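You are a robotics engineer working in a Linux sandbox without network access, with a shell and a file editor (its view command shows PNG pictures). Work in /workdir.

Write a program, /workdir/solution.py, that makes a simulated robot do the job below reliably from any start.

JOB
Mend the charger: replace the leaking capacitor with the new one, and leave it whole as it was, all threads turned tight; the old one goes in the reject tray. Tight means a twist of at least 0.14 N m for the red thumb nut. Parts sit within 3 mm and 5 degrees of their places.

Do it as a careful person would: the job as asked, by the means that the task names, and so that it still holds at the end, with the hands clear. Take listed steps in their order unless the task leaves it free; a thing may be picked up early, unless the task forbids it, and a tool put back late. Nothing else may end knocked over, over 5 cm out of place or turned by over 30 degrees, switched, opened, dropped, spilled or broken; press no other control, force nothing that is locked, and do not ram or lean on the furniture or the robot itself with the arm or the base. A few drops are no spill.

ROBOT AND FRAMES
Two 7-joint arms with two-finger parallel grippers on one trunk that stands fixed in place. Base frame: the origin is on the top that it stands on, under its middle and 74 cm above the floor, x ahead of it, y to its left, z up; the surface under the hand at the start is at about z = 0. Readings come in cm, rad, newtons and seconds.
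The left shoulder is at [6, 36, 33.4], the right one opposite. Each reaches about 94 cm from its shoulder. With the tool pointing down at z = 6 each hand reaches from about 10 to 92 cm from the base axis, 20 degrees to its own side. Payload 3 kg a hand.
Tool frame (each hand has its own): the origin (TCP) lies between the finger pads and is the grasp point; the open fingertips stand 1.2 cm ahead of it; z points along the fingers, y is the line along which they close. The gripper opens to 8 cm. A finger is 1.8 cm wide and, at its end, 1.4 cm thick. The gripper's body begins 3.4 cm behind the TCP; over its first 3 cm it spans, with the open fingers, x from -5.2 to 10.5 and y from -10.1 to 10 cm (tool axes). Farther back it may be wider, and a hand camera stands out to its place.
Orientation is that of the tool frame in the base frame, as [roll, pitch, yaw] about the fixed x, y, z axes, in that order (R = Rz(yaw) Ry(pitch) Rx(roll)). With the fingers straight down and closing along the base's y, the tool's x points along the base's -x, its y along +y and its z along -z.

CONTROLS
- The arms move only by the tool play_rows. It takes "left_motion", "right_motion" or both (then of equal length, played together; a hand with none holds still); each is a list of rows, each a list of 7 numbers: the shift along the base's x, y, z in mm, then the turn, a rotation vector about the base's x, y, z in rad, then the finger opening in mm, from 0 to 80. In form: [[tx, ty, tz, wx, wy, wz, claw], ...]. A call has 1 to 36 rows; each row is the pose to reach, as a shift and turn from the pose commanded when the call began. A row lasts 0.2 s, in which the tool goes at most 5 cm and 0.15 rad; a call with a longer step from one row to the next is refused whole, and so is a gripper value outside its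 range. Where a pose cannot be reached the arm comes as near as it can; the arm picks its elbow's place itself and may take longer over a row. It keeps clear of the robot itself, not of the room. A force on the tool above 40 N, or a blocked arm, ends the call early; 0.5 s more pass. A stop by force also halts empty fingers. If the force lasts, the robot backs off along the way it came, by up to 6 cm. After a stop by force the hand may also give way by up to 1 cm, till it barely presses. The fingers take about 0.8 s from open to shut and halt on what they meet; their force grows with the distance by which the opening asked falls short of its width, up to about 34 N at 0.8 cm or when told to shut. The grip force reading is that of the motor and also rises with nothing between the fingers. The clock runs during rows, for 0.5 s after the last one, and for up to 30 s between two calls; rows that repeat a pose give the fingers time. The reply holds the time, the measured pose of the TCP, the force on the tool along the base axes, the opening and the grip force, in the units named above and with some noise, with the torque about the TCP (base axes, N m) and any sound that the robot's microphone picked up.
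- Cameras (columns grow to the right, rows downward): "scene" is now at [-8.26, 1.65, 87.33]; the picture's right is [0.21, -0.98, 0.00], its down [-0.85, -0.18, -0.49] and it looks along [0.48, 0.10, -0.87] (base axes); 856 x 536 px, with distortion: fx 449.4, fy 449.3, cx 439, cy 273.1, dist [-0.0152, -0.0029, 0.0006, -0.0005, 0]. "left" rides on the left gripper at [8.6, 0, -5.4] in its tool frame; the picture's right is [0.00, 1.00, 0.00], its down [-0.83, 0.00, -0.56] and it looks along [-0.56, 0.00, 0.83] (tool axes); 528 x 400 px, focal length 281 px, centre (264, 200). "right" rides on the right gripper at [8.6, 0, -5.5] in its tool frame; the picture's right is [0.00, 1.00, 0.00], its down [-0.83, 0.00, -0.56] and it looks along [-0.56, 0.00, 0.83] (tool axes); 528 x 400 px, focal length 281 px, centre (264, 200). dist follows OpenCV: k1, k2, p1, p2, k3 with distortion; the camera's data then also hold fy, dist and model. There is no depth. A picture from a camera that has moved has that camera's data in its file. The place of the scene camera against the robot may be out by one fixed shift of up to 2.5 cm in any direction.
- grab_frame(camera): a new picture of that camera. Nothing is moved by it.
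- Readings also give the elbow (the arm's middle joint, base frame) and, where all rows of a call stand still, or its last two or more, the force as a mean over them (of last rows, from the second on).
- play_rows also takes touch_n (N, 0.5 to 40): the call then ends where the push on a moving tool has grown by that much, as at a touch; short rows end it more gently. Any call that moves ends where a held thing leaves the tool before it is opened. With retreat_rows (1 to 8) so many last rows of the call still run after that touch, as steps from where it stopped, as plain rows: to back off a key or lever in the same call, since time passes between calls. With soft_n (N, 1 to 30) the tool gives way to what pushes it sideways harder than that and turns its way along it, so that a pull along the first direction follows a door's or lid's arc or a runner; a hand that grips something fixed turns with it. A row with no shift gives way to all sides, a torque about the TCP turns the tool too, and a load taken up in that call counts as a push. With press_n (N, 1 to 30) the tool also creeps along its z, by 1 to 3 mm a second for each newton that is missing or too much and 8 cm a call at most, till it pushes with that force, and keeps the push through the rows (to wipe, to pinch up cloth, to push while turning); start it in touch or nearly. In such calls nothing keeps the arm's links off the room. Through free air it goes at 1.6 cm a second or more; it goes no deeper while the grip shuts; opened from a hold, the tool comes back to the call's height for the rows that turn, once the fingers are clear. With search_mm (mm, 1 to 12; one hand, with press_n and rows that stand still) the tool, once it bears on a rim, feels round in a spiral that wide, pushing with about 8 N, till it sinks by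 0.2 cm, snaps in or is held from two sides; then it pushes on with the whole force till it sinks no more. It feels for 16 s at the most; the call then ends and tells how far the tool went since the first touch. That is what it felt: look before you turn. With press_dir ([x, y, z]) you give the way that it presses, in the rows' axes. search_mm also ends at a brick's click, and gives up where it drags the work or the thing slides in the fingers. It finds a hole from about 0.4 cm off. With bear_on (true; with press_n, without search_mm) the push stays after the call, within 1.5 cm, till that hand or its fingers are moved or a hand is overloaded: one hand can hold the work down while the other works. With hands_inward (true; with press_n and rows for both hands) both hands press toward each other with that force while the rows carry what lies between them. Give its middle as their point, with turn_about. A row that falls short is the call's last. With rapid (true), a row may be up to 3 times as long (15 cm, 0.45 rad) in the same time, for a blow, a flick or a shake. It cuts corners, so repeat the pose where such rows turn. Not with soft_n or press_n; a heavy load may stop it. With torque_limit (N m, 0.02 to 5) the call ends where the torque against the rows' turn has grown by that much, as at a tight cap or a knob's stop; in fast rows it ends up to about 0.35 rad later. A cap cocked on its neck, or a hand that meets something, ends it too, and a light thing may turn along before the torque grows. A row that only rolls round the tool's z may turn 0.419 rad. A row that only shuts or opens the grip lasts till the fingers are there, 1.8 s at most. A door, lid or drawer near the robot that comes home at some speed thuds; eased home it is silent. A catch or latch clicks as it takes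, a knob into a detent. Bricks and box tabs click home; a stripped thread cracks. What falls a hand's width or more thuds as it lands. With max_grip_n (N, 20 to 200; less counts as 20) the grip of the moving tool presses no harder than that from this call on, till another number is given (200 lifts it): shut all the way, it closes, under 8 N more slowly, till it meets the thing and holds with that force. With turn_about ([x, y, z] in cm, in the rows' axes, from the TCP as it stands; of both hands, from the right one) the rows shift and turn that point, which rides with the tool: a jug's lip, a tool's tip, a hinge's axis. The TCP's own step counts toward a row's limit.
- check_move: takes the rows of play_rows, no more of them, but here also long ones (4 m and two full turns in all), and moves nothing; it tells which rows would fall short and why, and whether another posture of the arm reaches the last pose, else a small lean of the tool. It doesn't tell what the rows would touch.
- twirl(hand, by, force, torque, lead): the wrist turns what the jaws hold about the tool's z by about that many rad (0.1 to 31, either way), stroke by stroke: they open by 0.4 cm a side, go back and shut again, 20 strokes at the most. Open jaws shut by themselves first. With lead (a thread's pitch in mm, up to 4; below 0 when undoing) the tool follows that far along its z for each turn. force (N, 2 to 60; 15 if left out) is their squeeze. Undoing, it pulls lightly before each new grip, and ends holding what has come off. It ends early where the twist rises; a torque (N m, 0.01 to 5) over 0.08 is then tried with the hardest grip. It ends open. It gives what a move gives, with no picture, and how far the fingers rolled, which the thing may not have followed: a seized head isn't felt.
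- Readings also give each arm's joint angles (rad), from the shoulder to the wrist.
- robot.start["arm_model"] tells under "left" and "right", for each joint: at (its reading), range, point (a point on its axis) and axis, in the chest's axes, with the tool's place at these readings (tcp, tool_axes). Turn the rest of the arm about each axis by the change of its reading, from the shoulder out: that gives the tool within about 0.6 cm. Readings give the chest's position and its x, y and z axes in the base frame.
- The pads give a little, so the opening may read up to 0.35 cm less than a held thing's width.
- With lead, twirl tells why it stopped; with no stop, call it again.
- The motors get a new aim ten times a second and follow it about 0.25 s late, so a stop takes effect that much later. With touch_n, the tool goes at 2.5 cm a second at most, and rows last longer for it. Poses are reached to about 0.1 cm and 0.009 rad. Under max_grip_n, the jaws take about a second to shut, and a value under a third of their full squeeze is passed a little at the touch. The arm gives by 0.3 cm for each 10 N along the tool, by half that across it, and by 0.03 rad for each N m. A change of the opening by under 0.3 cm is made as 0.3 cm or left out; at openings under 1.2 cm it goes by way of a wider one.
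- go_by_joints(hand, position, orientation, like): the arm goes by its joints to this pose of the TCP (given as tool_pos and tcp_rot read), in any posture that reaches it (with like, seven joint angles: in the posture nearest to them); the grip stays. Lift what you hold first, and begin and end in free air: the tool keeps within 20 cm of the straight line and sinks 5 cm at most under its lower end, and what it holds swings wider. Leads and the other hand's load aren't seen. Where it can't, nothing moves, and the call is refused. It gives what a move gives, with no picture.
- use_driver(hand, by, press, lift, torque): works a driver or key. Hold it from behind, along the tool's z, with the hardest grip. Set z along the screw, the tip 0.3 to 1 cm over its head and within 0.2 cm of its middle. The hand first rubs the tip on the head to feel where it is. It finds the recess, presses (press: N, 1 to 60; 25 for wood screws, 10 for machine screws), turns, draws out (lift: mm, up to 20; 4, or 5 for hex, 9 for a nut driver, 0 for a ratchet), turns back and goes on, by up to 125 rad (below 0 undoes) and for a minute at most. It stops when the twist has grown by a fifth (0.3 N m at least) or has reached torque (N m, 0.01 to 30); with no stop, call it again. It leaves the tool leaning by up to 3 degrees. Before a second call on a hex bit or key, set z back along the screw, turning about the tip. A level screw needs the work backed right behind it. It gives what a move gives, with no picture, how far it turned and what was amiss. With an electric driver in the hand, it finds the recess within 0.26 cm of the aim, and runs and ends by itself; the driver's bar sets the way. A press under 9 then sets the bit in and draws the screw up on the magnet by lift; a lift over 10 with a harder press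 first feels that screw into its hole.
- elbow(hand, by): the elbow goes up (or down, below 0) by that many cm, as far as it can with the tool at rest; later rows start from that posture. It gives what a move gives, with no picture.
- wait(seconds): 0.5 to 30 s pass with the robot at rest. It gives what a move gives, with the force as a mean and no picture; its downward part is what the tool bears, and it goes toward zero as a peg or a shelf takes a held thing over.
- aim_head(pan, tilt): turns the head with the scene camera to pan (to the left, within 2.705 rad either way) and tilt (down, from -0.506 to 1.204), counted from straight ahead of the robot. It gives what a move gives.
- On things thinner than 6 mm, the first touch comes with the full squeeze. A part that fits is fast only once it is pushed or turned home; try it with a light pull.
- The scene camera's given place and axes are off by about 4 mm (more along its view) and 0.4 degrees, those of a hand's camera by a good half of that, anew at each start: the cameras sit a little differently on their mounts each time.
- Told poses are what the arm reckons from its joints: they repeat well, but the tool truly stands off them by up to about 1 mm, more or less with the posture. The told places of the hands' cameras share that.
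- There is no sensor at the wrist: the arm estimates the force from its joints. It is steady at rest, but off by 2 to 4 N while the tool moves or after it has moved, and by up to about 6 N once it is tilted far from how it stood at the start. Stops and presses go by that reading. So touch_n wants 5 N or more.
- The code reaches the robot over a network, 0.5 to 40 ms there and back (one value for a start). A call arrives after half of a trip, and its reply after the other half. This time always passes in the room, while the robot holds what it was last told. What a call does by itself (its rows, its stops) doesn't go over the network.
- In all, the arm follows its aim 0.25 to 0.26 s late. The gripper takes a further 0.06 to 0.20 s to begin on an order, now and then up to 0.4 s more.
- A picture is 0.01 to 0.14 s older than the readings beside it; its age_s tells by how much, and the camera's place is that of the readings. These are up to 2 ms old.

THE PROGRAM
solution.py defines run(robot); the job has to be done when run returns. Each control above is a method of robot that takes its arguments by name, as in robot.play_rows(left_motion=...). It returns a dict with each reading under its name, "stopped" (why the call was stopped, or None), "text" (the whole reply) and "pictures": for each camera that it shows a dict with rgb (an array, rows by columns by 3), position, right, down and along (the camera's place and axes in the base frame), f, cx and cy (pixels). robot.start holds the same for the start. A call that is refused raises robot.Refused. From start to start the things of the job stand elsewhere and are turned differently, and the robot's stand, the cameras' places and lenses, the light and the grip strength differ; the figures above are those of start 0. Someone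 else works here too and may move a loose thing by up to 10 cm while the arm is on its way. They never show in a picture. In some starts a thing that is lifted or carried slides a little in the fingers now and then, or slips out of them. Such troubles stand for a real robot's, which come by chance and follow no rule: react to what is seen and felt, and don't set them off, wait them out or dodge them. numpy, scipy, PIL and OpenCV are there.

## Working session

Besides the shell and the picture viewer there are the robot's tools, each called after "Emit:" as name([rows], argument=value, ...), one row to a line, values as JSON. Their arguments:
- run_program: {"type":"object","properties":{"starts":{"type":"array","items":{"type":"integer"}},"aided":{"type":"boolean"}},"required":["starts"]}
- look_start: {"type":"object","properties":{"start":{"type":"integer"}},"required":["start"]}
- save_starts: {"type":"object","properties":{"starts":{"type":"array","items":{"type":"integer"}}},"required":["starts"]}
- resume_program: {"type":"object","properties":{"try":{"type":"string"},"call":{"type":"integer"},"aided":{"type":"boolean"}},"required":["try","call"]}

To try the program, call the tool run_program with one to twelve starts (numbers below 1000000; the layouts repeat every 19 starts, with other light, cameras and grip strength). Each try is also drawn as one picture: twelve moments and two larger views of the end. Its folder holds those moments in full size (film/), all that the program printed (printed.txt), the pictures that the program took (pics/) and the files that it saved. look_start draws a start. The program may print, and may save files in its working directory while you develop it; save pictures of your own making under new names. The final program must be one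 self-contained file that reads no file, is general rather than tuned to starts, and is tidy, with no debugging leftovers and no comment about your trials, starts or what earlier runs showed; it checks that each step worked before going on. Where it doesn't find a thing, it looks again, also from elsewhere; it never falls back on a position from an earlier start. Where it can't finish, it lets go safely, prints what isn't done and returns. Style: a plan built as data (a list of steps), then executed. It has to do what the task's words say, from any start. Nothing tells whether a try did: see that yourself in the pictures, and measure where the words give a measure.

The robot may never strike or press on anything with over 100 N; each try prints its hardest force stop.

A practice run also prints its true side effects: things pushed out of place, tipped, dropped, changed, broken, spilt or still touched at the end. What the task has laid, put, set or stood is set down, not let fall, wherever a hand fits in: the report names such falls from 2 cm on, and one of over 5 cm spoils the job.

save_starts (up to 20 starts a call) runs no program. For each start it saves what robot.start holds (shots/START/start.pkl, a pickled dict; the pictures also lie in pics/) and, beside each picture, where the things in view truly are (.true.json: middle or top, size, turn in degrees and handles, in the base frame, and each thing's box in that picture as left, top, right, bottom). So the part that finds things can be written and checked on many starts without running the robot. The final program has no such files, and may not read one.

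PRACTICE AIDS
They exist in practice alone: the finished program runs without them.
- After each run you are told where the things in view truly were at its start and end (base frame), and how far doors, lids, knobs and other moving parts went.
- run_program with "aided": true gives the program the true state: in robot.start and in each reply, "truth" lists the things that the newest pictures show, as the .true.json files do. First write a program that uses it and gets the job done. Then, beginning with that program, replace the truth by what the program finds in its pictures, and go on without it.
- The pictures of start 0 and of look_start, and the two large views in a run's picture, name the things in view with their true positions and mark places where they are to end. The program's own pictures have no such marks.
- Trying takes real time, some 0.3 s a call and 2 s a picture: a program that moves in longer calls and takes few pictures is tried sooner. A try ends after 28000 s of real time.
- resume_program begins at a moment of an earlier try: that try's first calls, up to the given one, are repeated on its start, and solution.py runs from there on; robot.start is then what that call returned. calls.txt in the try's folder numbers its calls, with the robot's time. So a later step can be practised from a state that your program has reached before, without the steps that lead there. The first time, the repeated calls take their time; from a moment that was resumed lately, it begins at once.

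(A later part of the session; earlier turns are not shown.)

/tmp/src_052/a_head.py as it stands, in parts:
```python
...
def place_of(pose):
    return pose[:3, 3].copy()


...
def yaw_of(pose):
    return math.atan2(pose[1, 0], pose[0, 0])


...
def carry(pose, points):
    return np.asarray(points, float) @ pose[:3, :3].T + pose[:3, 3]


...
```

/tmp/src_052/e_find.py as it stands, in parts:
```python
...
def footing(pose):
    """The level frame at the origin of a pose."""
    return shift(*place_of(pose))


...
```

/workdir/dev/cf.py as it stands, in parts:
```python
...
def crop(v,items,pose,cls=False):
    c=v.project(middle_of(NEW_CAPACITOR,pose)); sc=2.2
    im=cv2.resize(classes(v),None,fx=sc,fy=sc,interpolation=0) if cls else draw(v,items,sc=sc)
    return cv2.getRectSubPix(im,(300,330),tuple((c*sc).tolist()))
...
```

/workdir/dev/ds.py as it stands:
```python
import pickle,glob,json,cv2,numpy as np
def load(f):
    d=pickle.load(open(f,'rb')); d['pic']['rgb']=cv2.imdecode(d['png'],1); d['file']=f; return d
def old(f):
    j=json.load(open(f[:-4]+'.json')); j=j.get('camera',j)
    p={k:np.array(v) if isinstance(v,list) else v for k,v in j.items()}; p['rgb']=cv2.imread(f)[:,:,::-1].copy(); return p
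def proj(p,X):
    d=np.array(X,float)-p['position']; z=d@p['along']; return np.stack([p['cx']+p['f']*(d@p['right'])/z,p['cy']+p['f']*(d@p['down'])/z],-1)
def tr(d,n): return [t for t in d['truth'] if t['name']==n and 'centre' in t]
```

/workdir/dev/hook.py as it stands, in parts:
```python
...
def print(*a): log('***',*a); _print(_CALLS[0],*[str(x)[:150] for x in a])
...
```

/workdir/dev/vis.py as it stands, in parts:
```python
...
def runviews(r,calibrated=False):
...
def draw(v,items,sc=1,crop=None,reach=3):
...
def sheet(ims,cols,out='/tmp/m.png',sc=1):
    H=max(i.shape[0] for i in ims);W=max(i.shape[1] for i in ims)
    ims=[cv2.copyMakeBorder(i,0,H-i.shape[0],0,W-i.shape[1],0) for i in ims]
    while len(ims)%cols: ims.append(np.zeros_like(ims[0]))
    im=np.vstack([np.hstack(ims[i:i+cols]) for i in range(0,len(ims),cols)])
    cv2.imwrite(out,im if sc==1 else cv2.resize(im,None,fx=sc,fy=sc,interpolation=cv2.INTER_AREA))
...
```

Emit:
resume_program(try="runs/052_start105", call=360)

```text
start 105: the program ran to its end; ended at 795 s after 2 calls; force stops 1, the hardest at 40 N; side effects: power chassis is still touched; new capacitor is still touched; picture: runs/054_start105/film.png
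truly, at the start (base frame, cm): regulator board middle [27.8, 15.0, 7.9], turned -90.0 degrees; slotted guard middle [27.8, 15.0, 9.5], turned -90.0 degrees; new capacitor middle [17.9, 13.3, 1.5], turned 37.0 degrees; red thumb nut middle [27.8, 20.8, 10.9], turned -90.0 degrees; red thumb nut middle [27.8, 9.2, 10.9], turned -90.0 degrees; leaking capacitor middle [27.8, 15.0, 4.2], turned -90.0 degrees; reject tray top [34.0, -5.5, 0.4], turned 86.0 degrees; charger leaflet middle [54.3, 11.9, 13.3], turned -95.0 degrees; reject tray middle [34.0, -5.5, 1.4], turned -94.0 degrees; charger middle [31.0, 15.0, 5.6], turned -90.0 degrees
truly, at the end (base frame, cm): regulator board middle [26.2, -15.1, 2.9], turned -180.0 degrees; spacer sleeve middle [12.1, 9.1, 1.6], turned -105.0 degrees; spacer sleeve middle [22.0, 3.2, 1.6], turned -93.0 degrees; slotted guard middle [26.1, -15.0, 0.8], turned 180.0 degrees; new capacitor middle [17.8, 8.0, 8.8], turned 43.0 degrees; red thumb nut middle [26.1, -4.9, 0.7], turned -153.0 degrees; red thumb nut middle [12.0, 18.0, 0.7], turned 102.0 degrees; leaking capacitor middle [33.3, -4.8, 1.9], turned -85.0 degrees; reject tray top [34.0, -5.5, 0.4], turned 86.0 degrees; capacitor holder middle [19.8, -2.2, 0.6], turned -101.0 degrees; charger middle [30.9, 15.0, 5.6], turned -90.0 degrees; reject tray middle [34.0, -5.5, 1.4], turned -94.0 degrees; black plug middle [23.7, -24.2, 0.7], turned -20.0 degrees; yellow plug middle [27.6, -23.4, 0.7], turned -20.0 degrees; charger leaflet middle [54.3, 11.9, 13.3], turned -95.0 degrees; white plug middle [20.0, -25.4, 0.7], turned -20.0 degrees
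t: 795.2
left_tool_pos: [-25.85, 73.95, 28.94]
left_tcp_rot: [-3.14, 0.002, -0.873]
left_contact_force: [-1.5, -0.2, -0.2]
left_torque: [-0.07, -0.2, 0.15]
left_finger_gap: 4.37
left_finger_force: 0.1
left_joint angles: [-2.168, -0.106, -0.099, 2.309, -0.01, 0.937, 0.007]
left_elbow: [2.61, 39.5, 65.71]
right_tool_pos: [19.08, 8.04, 10.16]
right_tcp_rot: [-3.131, -0.787, -3.138]
right_contact_force: [-1.0, 0.8, -1.2]
right_torque: [-0.09, 0.04, 0.02]
right_finger_gap: 2.86
right_finger_force: 36.4
right_joint angles: [0.585, 0.433, 0.482, 2.253, 0.559, 1.012, 0.635]
right_elbow: [20.51, -21.81, 59.0]
right joints allow a turn about the tool's z of: [1.571, -5.236]
chest position: [-0.01, 0.01, 33.39]
chest axes: [[1.0, 0.0, 0.0001], [0.0, 1.0, 0.0], [-0.0001, 0.0, 1.0]]
head pan, tilt: [0.14, 1.164]
stops so far: 1, the hardest at 40 N
stopped in row 19 (right hand): the force on the tool passed its limit at 40 N (the readings are from after the stop); the commanded pose is now the measured one
```

```bash
cd /workdir && ./build.sh && ls runs/054_start105/pics && python3 - <<'E'
from PIL import Image
import glob
fs=sorted(glob.glob('runs/054_start105/pics/*.png'))
a=[f for f in fs if 'scene' in f][-1]; b=[f for f in fs if 'right' in f][-1]
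A=Image.open(a).convert('RGB');B=Image.open(b).convert('RGB')
A=A.crop((214,120,642,450)).resize((856,660))
s=Image.new('RGB',(856+528,660)); s.paste(A,(0,0)); s.paste(B,(856,0)); s.save('/tmp/a.png')
E
cat src/e_grasp.py
```

```text
397_scene.json
397_scene.png
398_right.json
398_right.png


# ---------------------------------------------------------------- grasps

# How the tool may lean about the line along which it closes; beyond, its camera or motor meets the bench.
LEANS = [turn(y=deg(lean)) @ FLIP for lean in sorted(range(-25, 46, 5), key=abs)]
TOPPLING = deg(22)  # the tilt from which a part that is let go still settles upright
FIT, PASS, MOVE = "fit it", "pass it over", "move it"

Grasp = namedtuple("Grasp", "arm tool width use")


def gripping(kind, pose, spot, yaw, lean=0.0, aside=0.0):
    """The tool pose at a spot of a loose part, high enough for the fingertips to clear what it lies on."""
    x, y, z = carry(pose, spot) + [0, 0, 0.2 * is_lying(pose)]
    least = lowest(kind, pose) + 1.2 * math.cos(lean) + 0.9 * abs(math.sin(lean)) + 0.25
    return level(x, y, max(z, least), yaw) @ shift(aside) @ turn(y=lean) @ FLIP


def is_upturned(kind, pose):
    return not kind.is_round and pose[2, 2] < -0.7


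def pinches_of(kind, pose):
    return kind.upturned if is_upturned(kind, pose) else kind.pinches


def is_passed_over(kind, pose):
    """Whether a part that lies so is best taken by the left hand and handed to the right."""
    return is_upturned(kind, pose) or (kind in (NEW_CAPACITOR, SLEEVE) and abs(pose[2, 2]) < 0.2)


def proper_grasp(kind, pose):
    """The tool pose that leads to fitting a loose part with the least ado."""
    heading, spots = heading_of(kind, pose), [pinch.spot for pinch in pinches_of(kind, pose)]
    if kind.is_round and is_passed_over(kind, pose):
        return gripping(kind, pose, min(spots), heading)
    return gripping(kind, pose, spots[0], heading, deg(45) * (pose[2, 2] < 0.7))


def all_grasps(kind, pose):
    """Tool poses that grip a loose part, each with the fingers' gap and whether it is the grip for fitting."""
    heading, on_end = heading_of(kind, pose), kind.is_round and abs(pose[2, 2]) > 0.97
    for pinch, angle, lean, aside in itertools.product(
            pinches_of(kind, pose), range(0, 360, 30 if on_end else 180), (0, 25, -25, 45), (0, 0.5, -0.5)):
        if not (on_end and pinch.lengthwise):
            yaw = heading + deg(angle + 90 * pinch.lengthwise)
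            is_plain = pinch is kind.pinches[0] and lean == aside == 0 and (on_end or angle == 0)
            yield (gripping(kind, pose, pinch.spot, yaw, deg(lean), aside), pinch.width,
                   is_plain and tilt_of(pose) < deg(5) and kind is not NEW_CAPACITOR)


def least_tilt(hold):
    """How near to upright the hand can bring a part that it holds so."""
    return min(tilt_of(lean @ hold) for lean in LEANS)


def grounded(kind, pose):
    """The pose shifted so that the part touches the bench with its middle over the origin."""
    return shift(*-middle_of(kind, pose)[:2], -lowest(kind, pose)) @ pose


def landing(kind, hold):
    """The pose over the origin in which a part that is held so is let go, and the one that it comes to rest in."""
    poses, rest = [lean @ hold for lean in LEANS], kind.rests[0]
    if is_lying(rest) or (kind.is_round and least_tilt(hold) > TOPPLING):
        pose, rest = min(poses, key=lambda pose: round(abs(pose[2, 2]), 1)), next(filter(is_lying, kind.rests))
    elif least_tilt(hold) > deg(100):
        pose, rest = max(poses, key=tilt_of), kind.rests[-1]
    else:
        pose = min(poses, key=tilt_of)
    heading = 0.0 if kind.is_round and not is_lying(rest) else heading_of(kind, pose)
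    return grounded(kind, turn(z=-heading) @ pose), rest


def awkwardness(arm, tool, width, relief):
    """How badly a tool pose suits an arm and its open hand; zero if there is room all round."""
    hand = carry(tool, hand_points(width + PLAY))
    from_mast = np.linalg.norm(hand[:, :2], axis=1).min()
    return arm.strain(tool) + dips(relief, hand).sum() + 2 * max(7.5 - from_mast, 0)


def finger_room(kind, pose):
    """The strip of mat where the fingers go round a part."""
    return carry(proper_grasp(kind, pose), box(0.7, (kind.width + PLAY) / 2 + 1.5, (0, 0))) * [1, 1, 0]


def footprint(kind, pose):
    """Points all over the mat that a part covers, and a little beyond."""
    x, y = np.abs(np.vstack(solids_of(kind, pose))[:, :2]).max(axis=0) + 0.4
    return np.array(lattice(np.linspace(-x, x, int(2 * x) + 2), np.linspace(-y, y, int(2 * y) + 2), 0))


def cheapest_first(offers, toll):
    """Sorted pairs of a cost and a choice, sorted anew with a toll added, which is worked out only as needed."""
    waiting = []
    for number, (cost, choice) in enumerate(offers):
        while waiting and waiting[0][0] <= cost:
            yield heapq.heappop(waiting)[::2]
        heapq.heappush(waiting, (cost + toll(choice), number, choice))
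    yield from (offer[::2] for offer in sorted(waiting))
```

View /tmp/a.png

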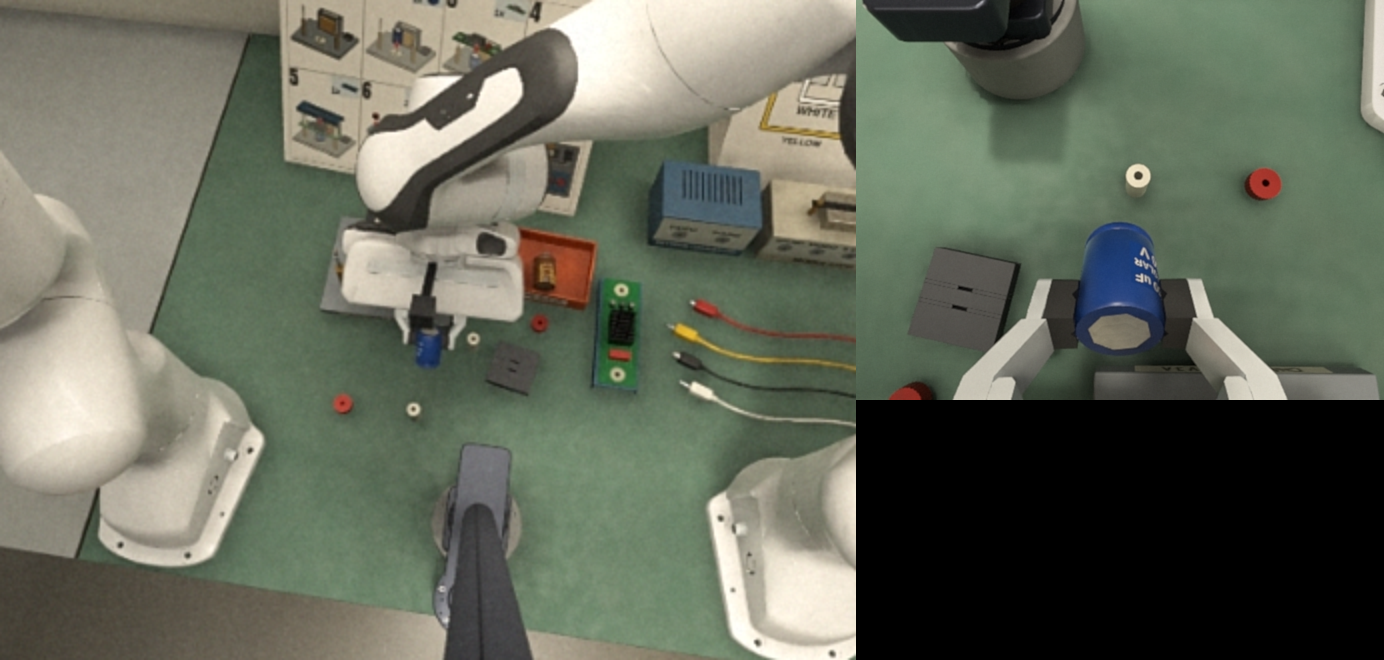

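```bash
cd /workdir; cat src/d_parts.py
```

```text
# ---------------------------------------------------------------- the parts

def box(x, y, z):
    """The corners of a box with these ranges; a single number is a half width."""
    ranges = [(-span, span) if np.isscalar(span) else span for span in (x, y, z)]
    return np.unique(np.array(list(itertools.product(*ranges)), float), axis=0)


def drum(radius, *heights, x=0.0):
    """The corners of an upright cylinder, or with one height of a disc."""
    angles = np.linspace(0, 2 * math.pi, 40, endpoint=False)
    return np.array([(x + radius * math.cos(a), radius * math.sin(a), z) for z in heights for a in angles])


def fingers(gap):
    """The solids of both fingers in the tool frame."""
    half = gap / 2
    tip = box(1.0, (half + 0.3, half + 1.7), (-1.6, 1.3))
    link = np.vstack([box(1.1, (half + 0.6, half + 2.0), (-0.5, -0.5)),
                      box(1.8, (half + 2.0, half + 6.5), (-4.5, -4.5))])
    return [solid * [1, side, 1] for solid in (tip, link) for side in (-1, 1)]


def lattice(xs, ys, z):
    return [(x, y, z) for x in xs for y in ys]


# Points on the hand in the tool frame: the undersides of its body, motor and camera, and its wrist.
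HAND_BODY = np.array(
    lattice((-2.1, -1.0, 0, 1.0, 2.1), np.linspace(-10.2, 10.2, 19), -3.2)
    + lattice((-5.3, -4.3, -3.3), (-1.7, -0.8, 0, 0.8, 1.7), -4.3)
    + lattice(np.linspace(7.4, 11.4, 5), (-1.5, -0.7, 0, 0.7, 1.5), -4.7)
    + lattice((-2.1, 2.1), np.linspace(-9, 9, 7), -9.0)
    + list(drum(4.5, -14.0, -21.0)[::4]))


def hand_points(opening):
    """Points on the whole hand, with the fingers."""
    return np.vstack([HAND_BODY] + [
        lattice((-0.9, 0, 0.9), (-opening / 2 - out, opening / 2 + out), z)
        for out, z in ((0.0, 1.2), (0.7, 1.2), (1.4, 1.2), (2.6, -1.0), (3.9, -2.2))])


# A part's frame has its origin in the middle of its foot, z up and x along its length. The
# charger's lies on the bench under the socket, with x along the line of the studs.
STUD, STUD_TOP, SOCKET_TOP = 5.8, 11.3, 2.45


# A place where the fingers can take a part, their gap on it, and whether they close along its length.
Pinch = namedtuple("Pinch", "spot width lengthwise", defaults=(False,))


@dataclass(eq=False)
class Kind:
    """The shape of a part and how it is handled."""

    patches: list
    mark: tuple             # the colour by which it is spotted, and the patch that has it
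    period: float           # the turn about z after which it looks the same; 0 if any will do
    rests: list             # the poses in which it can lie on the bench, the one for parking it first
    pinches: tuple = ()     # the first is the one for taking it off and fitting it
    is_round: bool = False  # whether it is a cylinder, with its length along z
    upturned: tuple = ()    # the pinches of a flat part that lies upside down, the one at its end first

    @property
    def grip(self):
        return self.pinches[0].spot[2]

    @property
    def width(self):
        return self.pinches[0].width


def on_its_side(radius, length):
    return shift(z=radius) @ turn(y=deg(90)) @ shift(z=-length / 2)


def upside_down(height):
    return shift(z=height) @ turn(x=math.pi)


def pads(z):
    return [Patch(drum(0.9, z, x=x), "beige", "green") for x in (-STUD, STUD)]


def round_pinches(width, heights, foot, top):
    """The pinches of a cylinder: across it at these heights, and from end to end."""
    return *(Pinch((0, 0, z), width) for z in heights), Pinch((0, 0, (foot + top) / 2), top - foot, True)


NUT = Kind(
    [Patch(drum(0.26, -0.02), "darker"), Patch(drum(0.7, -0.01), "any"), Patch(drum(0.71, 0, 0.45), "red"),
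     Patch(drum(1.08, 0.45, 1.36), "red"), Patch(drum(0.26, 1.37), "darker")],
    ("red", 3), 0, [UPRIGHT, on_its_side(1.0, 1.36), shift(z=0.6) @ turn(y=deg(57)), upside_down(1.36)],
    round_pinches(2.1, (1.45, 0.9), 0, 1.36), is_round=True)
GUARD = Kind(
    [Patch(box(7.4, sides, (0, 1.6)), "steel blue") for sides in ((-2.74, -2.54), (2.54, 2.74))]
    + [Patch(box(7.4, 2.74, (1.45, 1.6)), "steel blue")],
    ("steel blue", 2), math.pi, [UPRIGHT, upside_down(1.6)],
    tuple(Pinch((x, 0, 1.65), 5.45) for x in (0, -2.5, 2.5, -5, 5)),
    upturned=tuple(Pinch((x, 0, 0.8), 5.45) for x in (5.5, 0, -5.5)))
SLEEVE = Kind(
    [Patch(drum(0.75, 0, 3.2), "beige"), Patch(drum(0.285, 3.21), "darker")],
    ("beige", 0), 0, [UPRIGHT, on_its_side(0.75, 3.2)],
    round_pinches(1.43, (2.2, 3.3, 0.5), 0, 3.2), is_round=True)
SLEEVE_IN_SHADE = [SLEEVE.patches[0]._replace(colour="any"), SLEEVE.patches[1]]
BOARD = Kind(
    [*pads(-0.01), Patch(box(7.19, 2.39, (0, 0.16)), "green"), *pads(0.17),
     Patch(box((-3.79, -2.97), 1.32, (0.16, 1.16)), "red"), Patch(box(2.04, 1.49, (0.16, 2.41)), "darker")],
    ("green", 2), 2 * math.pi,
    [UPRIGHT, *(shift(z=2.22) @ turn(x=deg(roll)) for roll in (111, -111)), upside_down(2.41)],
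    (Pinch((0, 0, 1.8), 2.95), Pinch((0, 0, 2.8), 4.08, True)),
    upturned=tuple(Pinch((x, 0, 0.1), 4.75) for x in (5.0, 0, -5.0)))
BLADES = [Patch(box(0.4, (y - 0.06, y + 0.06), (-0.7, 0)), "lighter") for y in (-0.6, 0.6)]
BLADE_TIPS = [Patch(box(0.44, (y - 0.07, y + 0.07), (-0.7, -0.69)), "lighter") for y in (-0.6, 0.6)]
BLADE_END = BLADE_TIPS + [Patch(drum(1.45, 0.5, 3.95)), Patch(drum(1.43, 0, 0.1), "any")]
BARREL = [Patch(drum(1.445, 0, 3.92), "any")]
CAPACITOR_RESTS = [on_its_side(1.5, 4.0), UPRIGHT, upside_down(3.95)]
CAPACITOR_PINCHES = round_pinches(2.87, (3.6, 2.0, 0.7), -0.7, 3.92)
NEW_CAPACITOR = Kind(
    BLADES + [Patch(drum(1.46, 0, 3.92), "blue"), Patch(drum(1.0, 3.93), "lighter")],
    ("blue", 2), math.pi, CAPACITOR_RESTS, CAPACITOR_PINCHES, is_round=True)
OLD_CAPACITOR = Kind(
    [Patch(drum(1.45, 0, 3.95), "brown")],
    ("brown", 0), 0, CAPACITOR_RESTS, CAPACITOR_PINCHES, is_round=True)
TRAY = Kind([Patch(box(5.5, 4.5, (0, 2.8)), "orange", "mat")], ("orange", 0), math.pi, [UPRIGHT])
CHARGER = Kind(
    [Patch(box(8.45, (-10.14, 3.72), (0, 1.48)), "grey", "mat"),
     Patch(box(1.5, 1.5, (SOCKET_TOP, SOCKET_TOP)), "lighter"),
     Patch(box((-7.6, -5.4), (-9.2, -5.8), (1.5, 3.2))),
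     Patch(box(2.4, (-9.9, -5.1), (2.5, 6.0))),
     Patch(box(3.9, (-8.7, -6.3), (1.5, 7.17))),
     Patch(box(2.47, (-8.31, -6.64), (7.18, 7.18)), "lighter")]
    + [Patch(drum(0.45, 1.5, 6.7, x=x)) for x in (-STUD, STUD)]
    + [Patch(drum(0.25, 6.7, STUD_TOP, x=x)) for x in (-STUD, STUD)],
    ("white", 5), 2 * math.pi, [UPRIGHT])

# What the charger is made of, from the bottom up, and where each part sits on it.
STACK = {
    "old capacitor": (OLD_CAPACITOR, shift(z=SOCKET_TOP)),
    "new capacitor": (NEW_CAPACITOR, shift(z=SOCKET_TOP)),
    "board": (BOARD, shift(z=6.7)),
    "first sleeve": (SLEEVE, shift(-STUD, 0, 6.86)),
    "second sleeve": (SLEEVE, shift(STUD, 0, 6.86)),
    "guard": (GUARD, shift(z=8.6)),
    "first nut": (NUT, shift(-STUD, 0, 10.23)),
    "second nut": (NUT, shift(STUD, 0, 10.23)),
}


def solids_of(kind, pose):
    return [carry(pose, patch.corners) for patch in kind.patches]


def middle_of(kind, pose):
    corners = np.vstack(solids_of(kind, pose))
    return (corners.min(axis=0) + corners.max(axis=0)) / 2


def lowest(kind, pose):
    return np.vstack(solids_of(kind, pose))[:, 2].min()


def length_of(kind):
    """The height of a part's top above its foot."""
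    return max(patch.corners[:, 2].max() for patch in kind.patches)


def radius_of(kind):
    """How far a part that stands upright reaches out from its middle."""
    corners = np.vstack(solids_of(kind, UPRIGHT)) - middle_of(kind, UPRIGHT)
    return np.linalg.norm(corners[:, :2], axis=1).max()


def is_lying(pose):
    return abs(pose[2, 2]) < 0.7


def heading_of(kind, pose):
    """The direction on the bench in which a part's length lies, or its x if it stands on end."""
    x, y, _ = pose[:3, 2 if kind.is_round and abs(pose[2, 2]) < 0.97 else 0]
    return math.atan2(y, x)


class Part:
    """A thing of the job and what is known of where it is.

    It rides on a carrier (the charger or an arm) or else lies on the bench. offset is its pose on
    the carrier or on the bench, and None while that is not known.
    """

    def __init__(self, name, kind, seat=None):
        self.name, self.kind, self.seat = name, kind, seat
        self.carrier, self.offset = None, None
        self.parking = None     # the pose on the bench that is kept free for it
        self.last_seen = None   # its pose when it was last lost from sight or from the fingers
        self.missed = []        # the tool poses that have failed to take it, or to put it down

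    @property
    def pose(self):
        return self.offset if self.carrier is None else self.carrier.pose @ self.offset

    @property
    def solids(self):
        return solids_of(self.kind, self.pose)

    @property
    def middle(self):
        return middle_of(self.kind, self.pose)

    @property
    def is_loose(self):
        """Whether it lies by itself at a known place."""
        return self.carrier is None and self.offset is not None

    def misgiving(self, tool):
        """The cost of a tool pose for being like those that have failed."""
        return 10 * sum(np.less(apart(tool, missed), (1.5, 0.3)).all() for missed in self.missed)

    def lose(self):
        self.last_seen, self.carrier, self.offset = self.pose, None, None

    def is_found_at(self, pose):
        """Note a new pose; a guard, which looks the same from both ends, is taken to have turned little."""
        turned = self.last_seen is not None and abs(wrap(yaw_of(pose) - yaw_of(self.last_seen))) > math.pi / 2
        self.offset = pose @ turn(z=math.pi) if turned and self.kind is GUARD else pose

    def rides_on(self, carrier, pose):
        self.carrier = carrier
        self.offset = pose if carrier is None else inverse(carrier.pose) @ pose
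```

```bash
cd /workdir && cat src/c_view.py
```

```text
# ---------------------------------------------------------------- pictures

# Hue (degrees), saturation and lightness of each material, in log colour ratios against the mat.
COLOURS = {
    "mat": ((-165, -118), (0.14, 0.40), (-1.5, 1.0)),
    "green": ((-165, -115), (0.45, 9.0), (-2.0, 1.0)),
    "red": ((-18, 20), (0.40, 9.0), (-2.5, 1.5)),
    "orange": ((-50, -16), (0.45, 9.0), (-1.8, 1.5)),
    "brown": ((-90, -28), (0.22, 9.0), (-2.5, 0.3)),
    "beige": ((-115, -30), (0.05, 0.35), (-1.8, 1.5)),
    "steel blue": ((130, 175), (0.15, 0.65), (-2.0, 1.0)),
    "blue": ((95, 148), (0.28, 9.0), (-2.4, 1.0)),
    "grey": ((-180, 180), (0.0, 0.10), (-0.9, 1.0)),
    "white": ((-180, 180), (0.0, 0.22), (0.05, 3.0)),
}
CONTRASTS = {"darker": -1, "lighter": 1}
MAT_TINT = np.array([-0.19, -0.15])


def tints(rgb):
    """Log red and log blue over green, and log brightness."""
    smooth = cv2.GaussianBlur(rgb.astype(np.float32), (0, 0), 1.0) + 4
    return np.log(np.dstack([smooth[..., 0] / smooth[..., 1], smooth[..., 2] / smooth[..., 1],
                             smooth.mean(axis=2)]))


def mat_colour(rgb):
    """The commonest greenish colour in a picture, which serves as the white balance."""
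    values = tints(rgb).reshape(-1, 3)
    values = values[(values[:, 0] + values[:, 1] < -0.18) & (values[:, 2] > 3.2)]
    centre = np.median(values, axis=0)
    for radius in (0.15, 0.08, 0.05):
        centre = np.median(values[np.linalg.norm(values[:, :2] - centre[:2], axis=1) < radius], axis=0)
    return centre


def hull_of(pixels):
    return cv2.convexHull(pixels.astype(np.float32), returnPoints=False)[:, 0]


class View:
    """A picture of a hand camera, with the pose that it was taken from."""

    def __init__(self, picture, arm):
        self.arm, self.tool, self.gap = arm, arm.pose, arm.gap
        self.rgb = picture["rgb"]
        self.smooth = cv2.GaussianBlur(self.rgb.astype(np.float32), (0, 0), 0.7)
        self.focal, self.centre = picture["f"], np.array([picture["cx"], picture["cy"]]) - 0.5
        self.told = shift(*picture["position"])
        axes = np.array([picture[name] for name in ("right", "down", "along")]).T
        self.told[:3, :3] = Rotation.from_matrix(axes).as_matrix()
        self.masks = {}
        self.hidden = self.cover([carry(self.tool, finger) for finger in fingers(self.gap)])

    def ignoring(self, solids, margin=7):
        """This view without the pixels that some solids cover."""
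        view = copy.copy(self)
        grown = cv2.dilate(self.cover(solids).view(np.uint8), np.ones((2 * margin + 1,) * 2, np.uint8))
        view.hidden = self.hidden | (grown > 0)
        return view

    @property
    def camera(self):
        return self.told @ nudge(self.arm.mount)

    def project(self, points, camera=None):
        """Pixels of points in the base frame; those behind the camera land far outside."""
        local = carry(inverse(self.camera if camera is None else camera), points)
        return self.centre + self.focal * local[..., :2] / np.maximum(local[..., 2:], 0.01)

    def at_level(self, pixel, z):
        """The point at height z that a pixel shows."""
        camera = self.camera
        ray = camera[:3, :3] @ np.r_[(pixel - self.centre) / self.focal, 1.0]
        return place_of(camera) + ray * (z - camera[2, 3]) / min(ray[2], -1e-3)

    def cover(self, solids):
        """The mask of the pixels that these convex solids cover."""
        mask = np.zeros(self.rgb.shape[:2], np.uint8)
        for corners in solids:
            pixels = np.clip(self.project(corners), -5000, 5000)
            cv2.fillConvexPoly(mask, (8 * pixels[hull_of(pixels)]).round().astype(np.int32), 1, shift=3)
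        return mask > 0

    def mask(self, colour):
        """The pixels of a material."""
        if not self.masks:
            tint = tints(self.rgb) - self.arm.white
            red, blue = tint[..., 0] + MAT_TINT[0], tint[..., 1] + MAT_TINT[1]
            values = np.degrees(np.arctan2(blue, red)), np.hypot(red, blue), tint[..., 2]
            for name, ranges in COLOURS.items():
                self.masks[name] = np.all([(low <= value) & (value <= high)
                                           for value, (low, high) in zip(values, ranges)], axis=0)
        return self.masks[colour]

    def read(self, mask, pixels, beyond=False):
        """A mask's values at the pixels."""
        return map_coordinates(mask.view(np.uint8), [pixels[..., 1], pixels[..., 0]], order=0,
                               cval=beyond) > 0

    def bare_mat(self):
        """The pixels that lie well within a wide stretch of mat."""
        mask = cv2.erode((self.mask("mat") & ~self.hidden).view(np.uint8), np.ones((5, 5), np.uint8))
        _, labels, stats, _ = cv2.connectedComponentsWithStats(mask)
        return (mask > 0) & (stats[labels, cv2.CC_STAT_AREA] > 2500)

    def edges(self, pixels, normals, inside, outside, reach):
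        """How far along each normal the one material gives way to the other; NaN where it does not."""
        steps = np.arange(-reach - 3, reach + 3.1, 0.5)
        line = pixels[:, None] + steps[None, :, None] * normals[:, None]
        colour = cv2.remap(self.smooth, line.astype(np.float32), None, cv2.INTER_CUBIC)
        slope = np.linalg.norm(np.gradient(colour, 0.5, axis=1), axis=2)
        if inside == "any":
            fits = slope[:, 6:-6] > 2
        elif inside in CONTRASTS:
            fits = CONTRASTS[inside] * (colour[:, 3:-9, 0] - colour[:, 9:-3, 0]) > 8
        else:
            within = self.read(self.mask(inside), line)
            beyond = self.read(self.mask(outside), line) if outside else ~within
            fits = (within[:, :-12] | within[:, 2:-10]) & (beyond[:, 12:] | beyond[:, 10:-2])
        fits &= ~self.read(self.hidden, line[:, 8:-4], beyond=True)
        before, peak, after = slope[:, 5:-7], slope[:, 6:-6], slope[:, 7:-5]
        merit = peak * fits * (peak >= before) * (peak > after) / (1 + (steps[6:-6] / reach) ** 2)
        best = np.arange(len(pixels)), merit.argmax(axis=1)
        bend = np.minimum(before[best] + after[best] - 2 * peak[best], -1e-6)
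        offset = steps[6:-6][best[1]] + 0.25 * (before[best] - after[best]) / bend
        return np.where(merit[best] > 1.0, offset, np.nan)


# ---------------------------------------------------------------- fitting outlines

Patch = namedtuple("Patch", "corners colour around", defaults=(None, None))


def outline(view, patches, pose):
    """For each patch, points on its visible outline (part frame), their pixels and outward normals.

    Patches are convex and listed from the bottom up. A flat one shows only from above, or from
    below if it lies under the part's foot.
    """
    eye = carry(inverse(pose), place_of(view.camera))
    shown = [patch for patch in patches if np.ptp(patch.corners[:, 2]) > 0 or eye[2] / patch.corners[0, 2] > 1]
    if eye[2] < 0:
        shown.reverse()
    rims = []
    for patch in shown:
        pixels = np.clip(view.project(carry(pose, patch.corners)), -5000, 5000)
        order = hull_of(pixels)
        rims.append((patch.corners[np.r_[order, order[0]]], pixels[np.r_[order, order[0]]]))
    for index, (patch, (corners, rim)) in enumerate(zip(shown, rims)):
        sides = np.diff(rim, axis=0)
        run = np.r_[0, np.cumsum(np.linalg.norm(sides, axis=1))]
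        along = np.interp(np.arange(1.0, run[-1], 3.0), run, np.arange(len(run)))
        side, part = along.astype(int), (along % 1)[:, None]
        points = corners[side] * (1 - part) + corners[side + 1] * part
        pixels = view.project(carry(pose, points))
        normals = unit(sides[side] @ [[0, -1], [1, 0]])
        keep = ~view.read(view.hidden, pixels + normals, beyond=True)
        for other, (_, cover) in enumerate(rims):
            if other > index or (other < index and shown[other].colour == patch.colour):
                edge = np.diff(cover, axis=0) @ [[0, -1], [1, 0]]
                probe = pixels + 2 * normals
                keep &= (probe @ edge.T > (cover[:-1] * edge).sum(axis=1)).any(axis=1)
        if patch.colour and keep.any():
            yield patch, points[keep], pixels[keep], normals[keep]


Fit = namedtuple("Fit", "pose support merit mount", defaults=(0.0, 0.0, None))


def fit(patches, pose, views, slack, frame=None, mount_slack=(0,) * 6, reaches=(10, 5, 3, 2)):
    """Move a part so that its outlines meet the edges in the views.

    slack holds how far it may plausibly shift and turn along the axes of the frame (its own, if
    none is given), mount_slack the same for the camera on its mount. The support is the share of
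    the outline that was found in place; the merit also grows with that outline's length.
    """
    frame = pose if frame is None else frame
    scale = np.r_[slack, mount_slack].astype(float)
    free = scale > 0
    arm = views[0].arm
    mount = arm.mount

    def unpack(values):
        step = np.zeros(12)
        step[free] = values * scale[free]
        return frame @ nudge(step[:6]) @ inverse(frame) @ pose, mount + step[6:]

    def misses(values, matches):
        moved, sitting = unpack(values)
        return np.concatenate([
            ((view.project(carry(moved, points), view.told @ nudge(sitting)) - edge) * normals).sum(axis=1)
            for view, points, edge, normals in matches])

    values, support = np.zeros(free.sum()), 0.0
    for reach in reaches:
        moved, arm.mount = unpack(values)
        matches, total = [], 0
        for view in views:
            for patch, points, pixels, normals in outline(view, patches, moved):
                offsets = view.edges(pixels, normals, patch.colour, patch.around, reach)
                good = np.isfinite(offsets)
                total += len(points)
                matches.append((view, points[good], (pixels + offsets[:, None] * normals)[good], normals[good]))
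        arm.mount = mount
        if sum(len(match[1]) for match in matches) < 8:
            return Fit(pose)

        def cost(values):
            miss = misses(values, matches)
            return np.r_[miss / np.sqrt(1 + (4 * miss / reach) ** 2) / 1.5, values]
        values = least_squares(cost, values, max_nfev=12, xtol=1e-4).x
        support = (np.abs(misses(values, matches)) < 1.2).sum() / total
    moved, sitting = unpack(values)
    return Fit(moved, support, (support - 0.25) * total, sitting)
```

```bash
cd /workdir && cat dev/vis.py | head -70; grep -h "find charger" runs/04[67]_start*/log.txt runs/053*/log.txt | sed -e 's/.*err\[//' -e 's/\].*//' | awk '{print $2}' | sort -n | awk '{a[NR]=$1} END{for(i=1;i<=NR;i+=int(NR/20)) printf "%s ", a[i]; print a[NR-3],a[NR-2],a[NR-1],a[NR]}'; grep -n "find charger\|confirm charger\|STEP 12\|since the first" runs/046_start73/log.txt | sed -n 13,24p
```

```text
import sys,os; sys.path.insert(0,'/workdir/dev')
import glob as _g
exec(compile(''.join(open(_f).read() for _f in sorted(_g.glob('/workdir/src/*.py'))),'src','exec'),globals())
from ds import load,old,tr,glob,pickle
np.set_printoptions(precision=2,suppress=True,linewidth=200)
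class FakeArm:
    def __init__(s,side='right'): s.mount=np.zeros(6); s.white=None; s.side=side
def mkview(d,arm):
    arm.pose,arm.gap=d['pose'],d['gap']; v=View(d['pic'],arm); v.d=d; return v
def runviews(r,calibrated=False):
    arms={'left':FakeArm('left'),'right':FakeArm()}
    vs=[mkview(d,arms[d['side']]) for d in map(load,sorted(glob.glob(r+'/v*.pkl')))]
    for s,a in arms.items():
        p=[v for v in vs if v.arm is a]
        if p:
            a.white=p[-1].d.get('white'); 
            if a.white is None: a.white=mat_colour(p[0].rgb)
            if calibrated: a.mount=p[-1].d['mount']
    return vs
def oldview(f,arm,gap):
    p=old(f); cam=shift(*p['position']); cam[:3,:3]=np.array([p['right'],p['down'],p['along']]).T
    m=shift(8.6,0,-5.45); m[:3,:3]=np.array([[0,1,0],[-.8274,0,-.5617],[-.5617,0,.8274]]).T
    return mkview(dict(pic=p,pose=cam@inverse(m),gap=gap),arm)
def draw(v,items,sc=1,crop=None,reach=3):
    im=v.rgb[:,:,::-1].copy(); im[v.hidden]=im[v.hidden]//2+np.array([60,0,60],np.uint8)
    im=cv2.resize(im,None,fx=sc,fy=sc,interpolation=cv2.INTER_CUBIC); allp=[]
    for patches,pose in items:
        for patch,pts,px,n in outline(v,patches,pose):
            o=v.edges(px,n,patch.colour,patch.around,reach); allp.append(px)
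            for p,k in zip(px,o):
                c=(0,0,255) if not np.isfinite(k) else (0,255,0) if abs(k)<1.2 else (0,255,255)
                cv2.circle(im,tuple(((p+.5)*sc*8-4).round().astype(int).tolist()),8 if sc>1 else 5,c,-1,cv2.LINE_AA,3)
    if crop:
        c=(np.vstack(allp).mean(0) if allp else np.array([264,200]))*sc; w,h=crop
        im=cv2.getRectSubPix(im,(w,h),(float(np.clip(c[0],w/2,im.shape[1]-w/2)),float(np.clip(c[1],h/2,im.shape[0]-h/2))))
    return im
PAL={'mat':(90,140,90),'green':(0,255,0),'red':(0,0,255),'orange':(0,140,255),'beige':(120,220,240),'steel blue':(200,150,60),'blue':(255,0,0),'grey':(150,150,150),'white':(255,255,255),'brown':(0,60,110)}
def classes(v):
    im=np.zeros_like(v.rgb); im[:]=(120,0,120)
    for k in ('grey','mat','green','brown','orange','red','steel blue','blue','beige'): im[v.mask(k)]=PAL[k]
    im[v.mask('white')&(np.indices(im.shape[:2]).sum(0)%2==0)]=255
    return im
def sheet(ims,cols,out='/tmp/m.png',sc=1):
    H=max(i.shape[0] for i in ims);W=max(i.shape[1] for i in ims)
    ims=[cv2.copyMakeBorder(i,0,H-i.shape[0],0,W-i.shape[1],0) for i in ims]
    while len(ims)%cols: ims.append(np.zeros_like(ims[0]))
    im=np.vstack([np.hstack(ims[i:i+cols]) for i in range(0,len(ims),cols)])
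    cv2.imwrite(out,im if sc==1 else cv2.resize(im,None,fx=sc,fy=sc,interpolation=cv2.INTER_AREA))
def label(im,t): cv2.putText(im,t,(4,14),0,0.5,(0,255,255),1); return im
def dims(model,P0,obs,fixed=(),iters=(8,5,3,3)):
    "obs: list of [views,pose,slack]; refines the dimensions and the poses together"
    keys=[k for k in P0 if k not in fixed]; n=len(obs); mk=lambda P:model(type('P',(),P)); P0=dict(P0)
    for reach in iters:
        rows=[];rhs=[];M=mk(P0); Md={key:mk({**P0,key:P0[key]+.01}) for key in keys}
        for i,(vs,pose,slack) in enumerate(obs):
            for v in vs:
                for patch,pts,px,nr in outline(v,M,pose):
                    o=v.edges(px,nr,patch.colour,patch.around,reach); g=np.isfinite(o); pts,px,nr,o=pts[g],px[g],nr[g],o[g]
                    if not len(o): continue
                    k=[j for j,m in enumerate(M) if m is patch][0]; J=np.zeros((len(o),len(keys)+6*n))
                    lo,hi=patch.corners.min(0),patch.corners.max(0); fr=(pts-lo)/np.maximum(hi-lo,1e-9)
                    for j,key in enumerate(keys):
                        c2=Md[key][k].corners; l2,h2=c2.min(0),c2.max(0)
                        J[:,j]=((v.project(carry(pose,l2+fr*(h2-l2)))-px)*nr).sum(1)/.01
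                    for a in range(6):
                        d=np.zeros(6);d[a]=1e-3; J[:,len(keys)+6*i+a]=((v.project(carry(pose@nudge(d),pts))-px)*nr).sum(1)/1e-3
                    w=1/np.sqrt(1+(o/(reach/4))**2); rows.append(J*w[:,None]); rhs.append(o*w)
        pri=np.r_[[.3]*len(keys),np.concatenate([np.maximum(o[2],1e-6) for o in obs])]
        A=np.vstack(rows+[np.diag(1/pri)]);b=np.r_[np.concatenate(rhs),np.zeros(len(pri))]
        x=np.linalg.lstsq(A,b,rcond=None)[0]
-0.25 -0.12 -0.09 -0.07 -0.06 -0.04 -0.02 -0.01 0. 0.01 0.02 0.03 0.05 0.06 0.09 0.1 0.12 0.14 0.16 0.2 0.24 0.24 0.25 0.26 0.28
52:[215 618]    confirm charger d[-0.02 -0.06  0.  ] dyaw0.1 s0.78
60:[239 645]    find charger [26.07 20.05  5.6 ] yaw89.9 tilt0.0 err[ 0.07  0.05 -0.  ] true -90.0/0
61:[243 649]    confirm charger d[ 0.03 -0.09  0.  ] dyaw-0.1 s0.73
69:[262 672] STEP 12 plug in the new capacitor j [ 0.8 -0.2  0.2 -0.6]
70:[266 674]    find charger [26.08 20.05  5.6 ] yaw89.9 tilt0.0 err[ 0.08  0.05 -0.  ] true -90.0/0
77:[284 690]    find charger [26.06 20.02  5.6 ] yaw90.0 tilt0.0 err[ 0.06  0.02 -0.  ] true -90.0/0
96:[372 816]    find charger [26.08 20.04  5.6 ] yaw89.9 tilt0.0 err[ 0.08  0.04 -0.  ] true -90.0/0
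108:[446 866]    find charger [26.44 20.28  5.6 ] yaw90.1 tilt0.0 err[ 0.44  0.28 -0.  ] true -90.0/0
117:[493 940]    confirm charger d[-0.36 -0.32  0.  ] dyaw-0.3 s0.80
120:[497 956]    play_rows z6.08 F [3.1, 1.7, 2.1] gap 2.87 the right tool went since the first touch: [-0.34, -0.23, -0.69] | heard: snap | stopped in row 2 (right hand): it sank and bears again, or is held from two sides 
122:[503 961]    find charger [26.05 20.17  5.6 ] yaw90.1 tilt0.0 err[ 0.05  0.17 -0.  ] true -90.0/0
129:[520 979]    confirm charger d[0.17 0.1  0.  ] dyaw-1.4 s0.51
```

```bash
cd /workdir && cat > dev/bare.py <<'E'
from vis import *
ims=[]
for r,c in (('053_start105',290),('046_start73',446),('053_start111',547)):
    vs=runviews('/workdir/runs/'+r,True)
    i=[k for k,v in enumerate(vs) if v.d['call']==c][0]; v=vs[i]; st=v.d['state']; v.arm.mount=v.d['mount']
    pose=st['things']['charger'][1]
    patches=CHARGER.patches+[p._replace(corners=carry(o,p.corners)) for n,(cr,o) in st['things'].items() if cr=='charger' for p in STACK[n][0].patches]
    f=fit(patches,pose,[v],ON_BENCH,footing(pose),reaches=(14,8,4,2))
    g=fit(patches,pose,[v],ON_BENCH,footing(pose),reaches=(4,3,2))
    print(r,place_of(v.camera),place_of(pose),place_of(f.pose),round(f.support,2),place_of(g.pose),round(g.support,2))
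    ims.append(draw(v,[(patches,f.pose)],2,(700,600)))
sheet(ims,3,'/tmp/m.png',0.8)
E
cd dev && python3 bare.py
```

```text
053_start105 [30.88  0.84 23.47] [27.68 14.95  0.  ] [27.69 15.23  0.  ] 0.64 [27.69 14.95  0.  ] 0.89
046_start73 [14.27 -0.51 18.53] [22.88 20.04  0.  ] [23.24 20.28  0.  ] 0.64 [22.92 20.27  0.  ] 0.61
053_start111 [25.81  6.27 23.38] [22.7  20.12  0.  ] [22.61 20.19  0.  ] 0.84 [22.61 20.19  0.  ] 0.84
```

View /tmp/m.png

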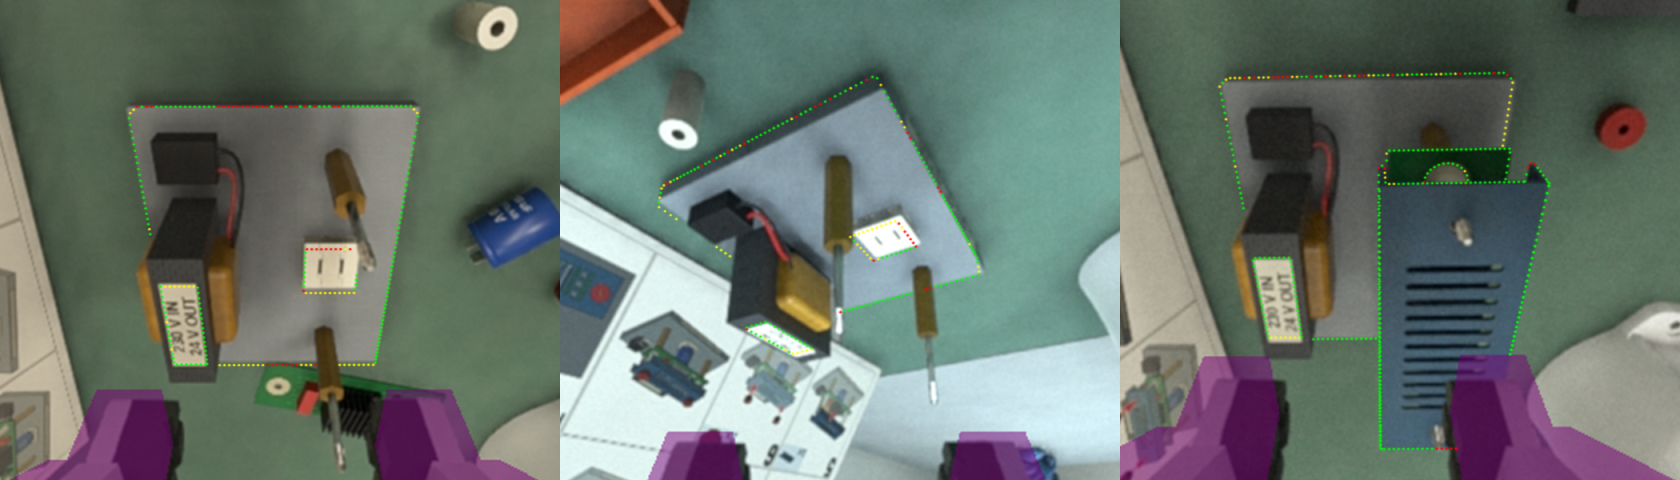

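```bash
cd /workdir && cat > dev/bare2.py <<'E'
from vis import *
import re
from multiprocessing import Pool
def one(r):
    out=[]
    L=[(int(m.group(1)),m.group(2)) for m in (re.match(r'\[(\d+) \d+\] +(find charger|STEP \d+)',l) for l in open(r+'/log.txt')) if m]
    vs={v.d['call']:v for v in runviews(r,True)}; step=0
    for c,w in L:
        if w.startswith('STEP'): step=int(w[5:]); continue
        if c not in vs or step<4: continue
        v=vs[c]; st=v.d['state']; v.arm.mount=v.d['mount']; v.arm.white=v.d['white']
        pose=st['things']['charger'][1]
        t=[t for t in v.d['truth'] or [] if t['name']=='charger' and 'centre' in t]
        if pose is None or not t or st['arms'][v.d['side']][3]: continue
        patches=CHARGER.patches+[p._replace(corners=carry(o,p.corners)) for n,(cr,o) in st['things'].items() if cr=='charger' for p in STACK[n][0].patches]
        F=lambda pa,po,re_:fit(pa,po,[v],ON_BENCH,footing(po),reaches=re_)
        f=F(patches,pose,(14,8,4,2))
        inner=[p._replace(colour=None) if p.around=='mat' else p for p in patches]
        a=F(inner,f.pose,(8,4,2)); g=F(patches,a.pose,(2,2))
        h=F(patches,pose,(2,2))
        e=lambda x:(carry(x.pose,[0,-3.2,5.6])-t[0]['centre'])[:2]
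        out.append((r[-12:],c,step,[(e(x),x.support,math.degrees(yaw_of(x.pose))-180-t[0]['yaw']) for x in (f,a,g,h)]))
    return out
if __name__=='__main__':
    rs=sorted(glob.glob('/workdir/runs/04[67]_start*')+glob.glob('/workdir/runs/053_start*'))
    R=[o for o in Pool(8).map(one,rs) if o]
    pickle.dump(R,open('/tmp/bare2.pkl','wb'))
E
cd dev && nproc && time python3 bare2.py && cat > /tmp/ev.py <<'E'
import pickle,numpy as np
np.set_printoptions(precision=2,suppress=True,linewidth=200)
R=pickle.load(open('/tmp/bare2.pkl','rb'))
rows=[]
for o in R:
    med=np.median([x[3][0][0] for x in o],axis=0)
    for r,c,s,X in o:
        E=[np.linalg.norm(e-med) for e,_,_ in X]; S=[x[1] for x in X]
        rows.append((s,*E,E[2] if S[2]>S[0] else E[0],*S))
        if max(E[0],E[2])>0.2: print(r,c,s,np.array(E),np.array(S))
A=np.array(rows)
for s in sorted(set(A[:,0])):
    B=A[A[:,0]==s]; print(int(s),len(B),'rms',np.sqrt((B[:,1:6]**2).mean(0)),'max',B[:,1:6].max(0),'minS',B[:,6:].min(0))
E
python3 /tmp/ev.py
```

```text
2
/046_start73 446 12 [0.44 0.48 0.43 0.09] [0.64 0.64 0.64 0.46]
053_start105 290 12 [0.3  0.05 0.01 0.01] [0.64 0.93 0.89 0.9 ]
4 26 rms [0.05 0.05 0.05 0.05 0.05] max [0.1  0.13 0.1  0.1  0.1 ] minS [0.87 0.87 0.87 0.87]
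5 26 rms [0.07 0.08 0.07 0.06 0.07] max [0.12 0.12 0.12 0.11 0.12] minS [0.82 0.83 0.81 0.81]
6 26 rms [0.05 0.07 0.06 0.05 0.06] max [0.11 0.12 0.11 0.11 0.11] minS [0.81 0.84 0.78 0.82]
7 26 rms [0.05 0.08 0.06 0.05 0.06] max [0.12 0.17 0.15 0.11 0.12] minS [0.67 0.64 0.66 0.67]
8 26 rms [0.05 0.08 0.06 0.05 0.05] max [0.1  0.11 0.11 0.1  0.1 ] minS [0.71 0.72 0.71 0.72]
9 26 rms [0.05 0.08 0.06 0.05 0.05] max [0.11 0.11 0.11 0.11 0.11] minS [0.71 0.73 0.7  0.7 ]
10 26 rms [0.04 0.09 0.04 0.04 0.04] max [0.11 0.17 0.11 0.11 0.11] minS [0.69 0.58 0.72 0.69]
12 35 rms [0.1  0.1  0.08 0.04 0.08] max [0.44 0.48 0.43 0.12 0.43] minS [0.64 0.64 0.64 0.46]
13 25 rms [0.04 0.08 0.04 0.1  0.04] max [0.14 0.15 0.12 0.38 0.14] minS [0.69 0.53 0.66 0.23]
14 26 rms [0.04 0.05 0.05 0.04 0.04] max [0.1 0.1 0.1 0.1 0.1] minS [0.73 0.71 0.73 0.73]
15 25 rms [0.04 0.04 0.04 0.04 0.04] max [0.06 0.06 0.06 0.06 0.06] minS [0.73 0.66 0.73 0.73]
16 25 rms [0.04 0.04 0.04 0.04 0.04] max [0.07 0.08 0.07 0.07 0.07] minS [0.76 0.71 0.73 0.72]
17 37 rms [0.06 0.07 0.07 0.06 0.06] max [0.13 0.15 0.13 0.13 0.13] minS [0.77 0.75 0.7  0.77]
18 24 rms [0.06 0.07 0.06 0.06 0.06] max [0.13 0.14 0.13 0.13 0.13] minS [0.82 0.76 0.82 0.83]
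real	1m18.348s
user	2m25.421s
sys	0m3.732s
```

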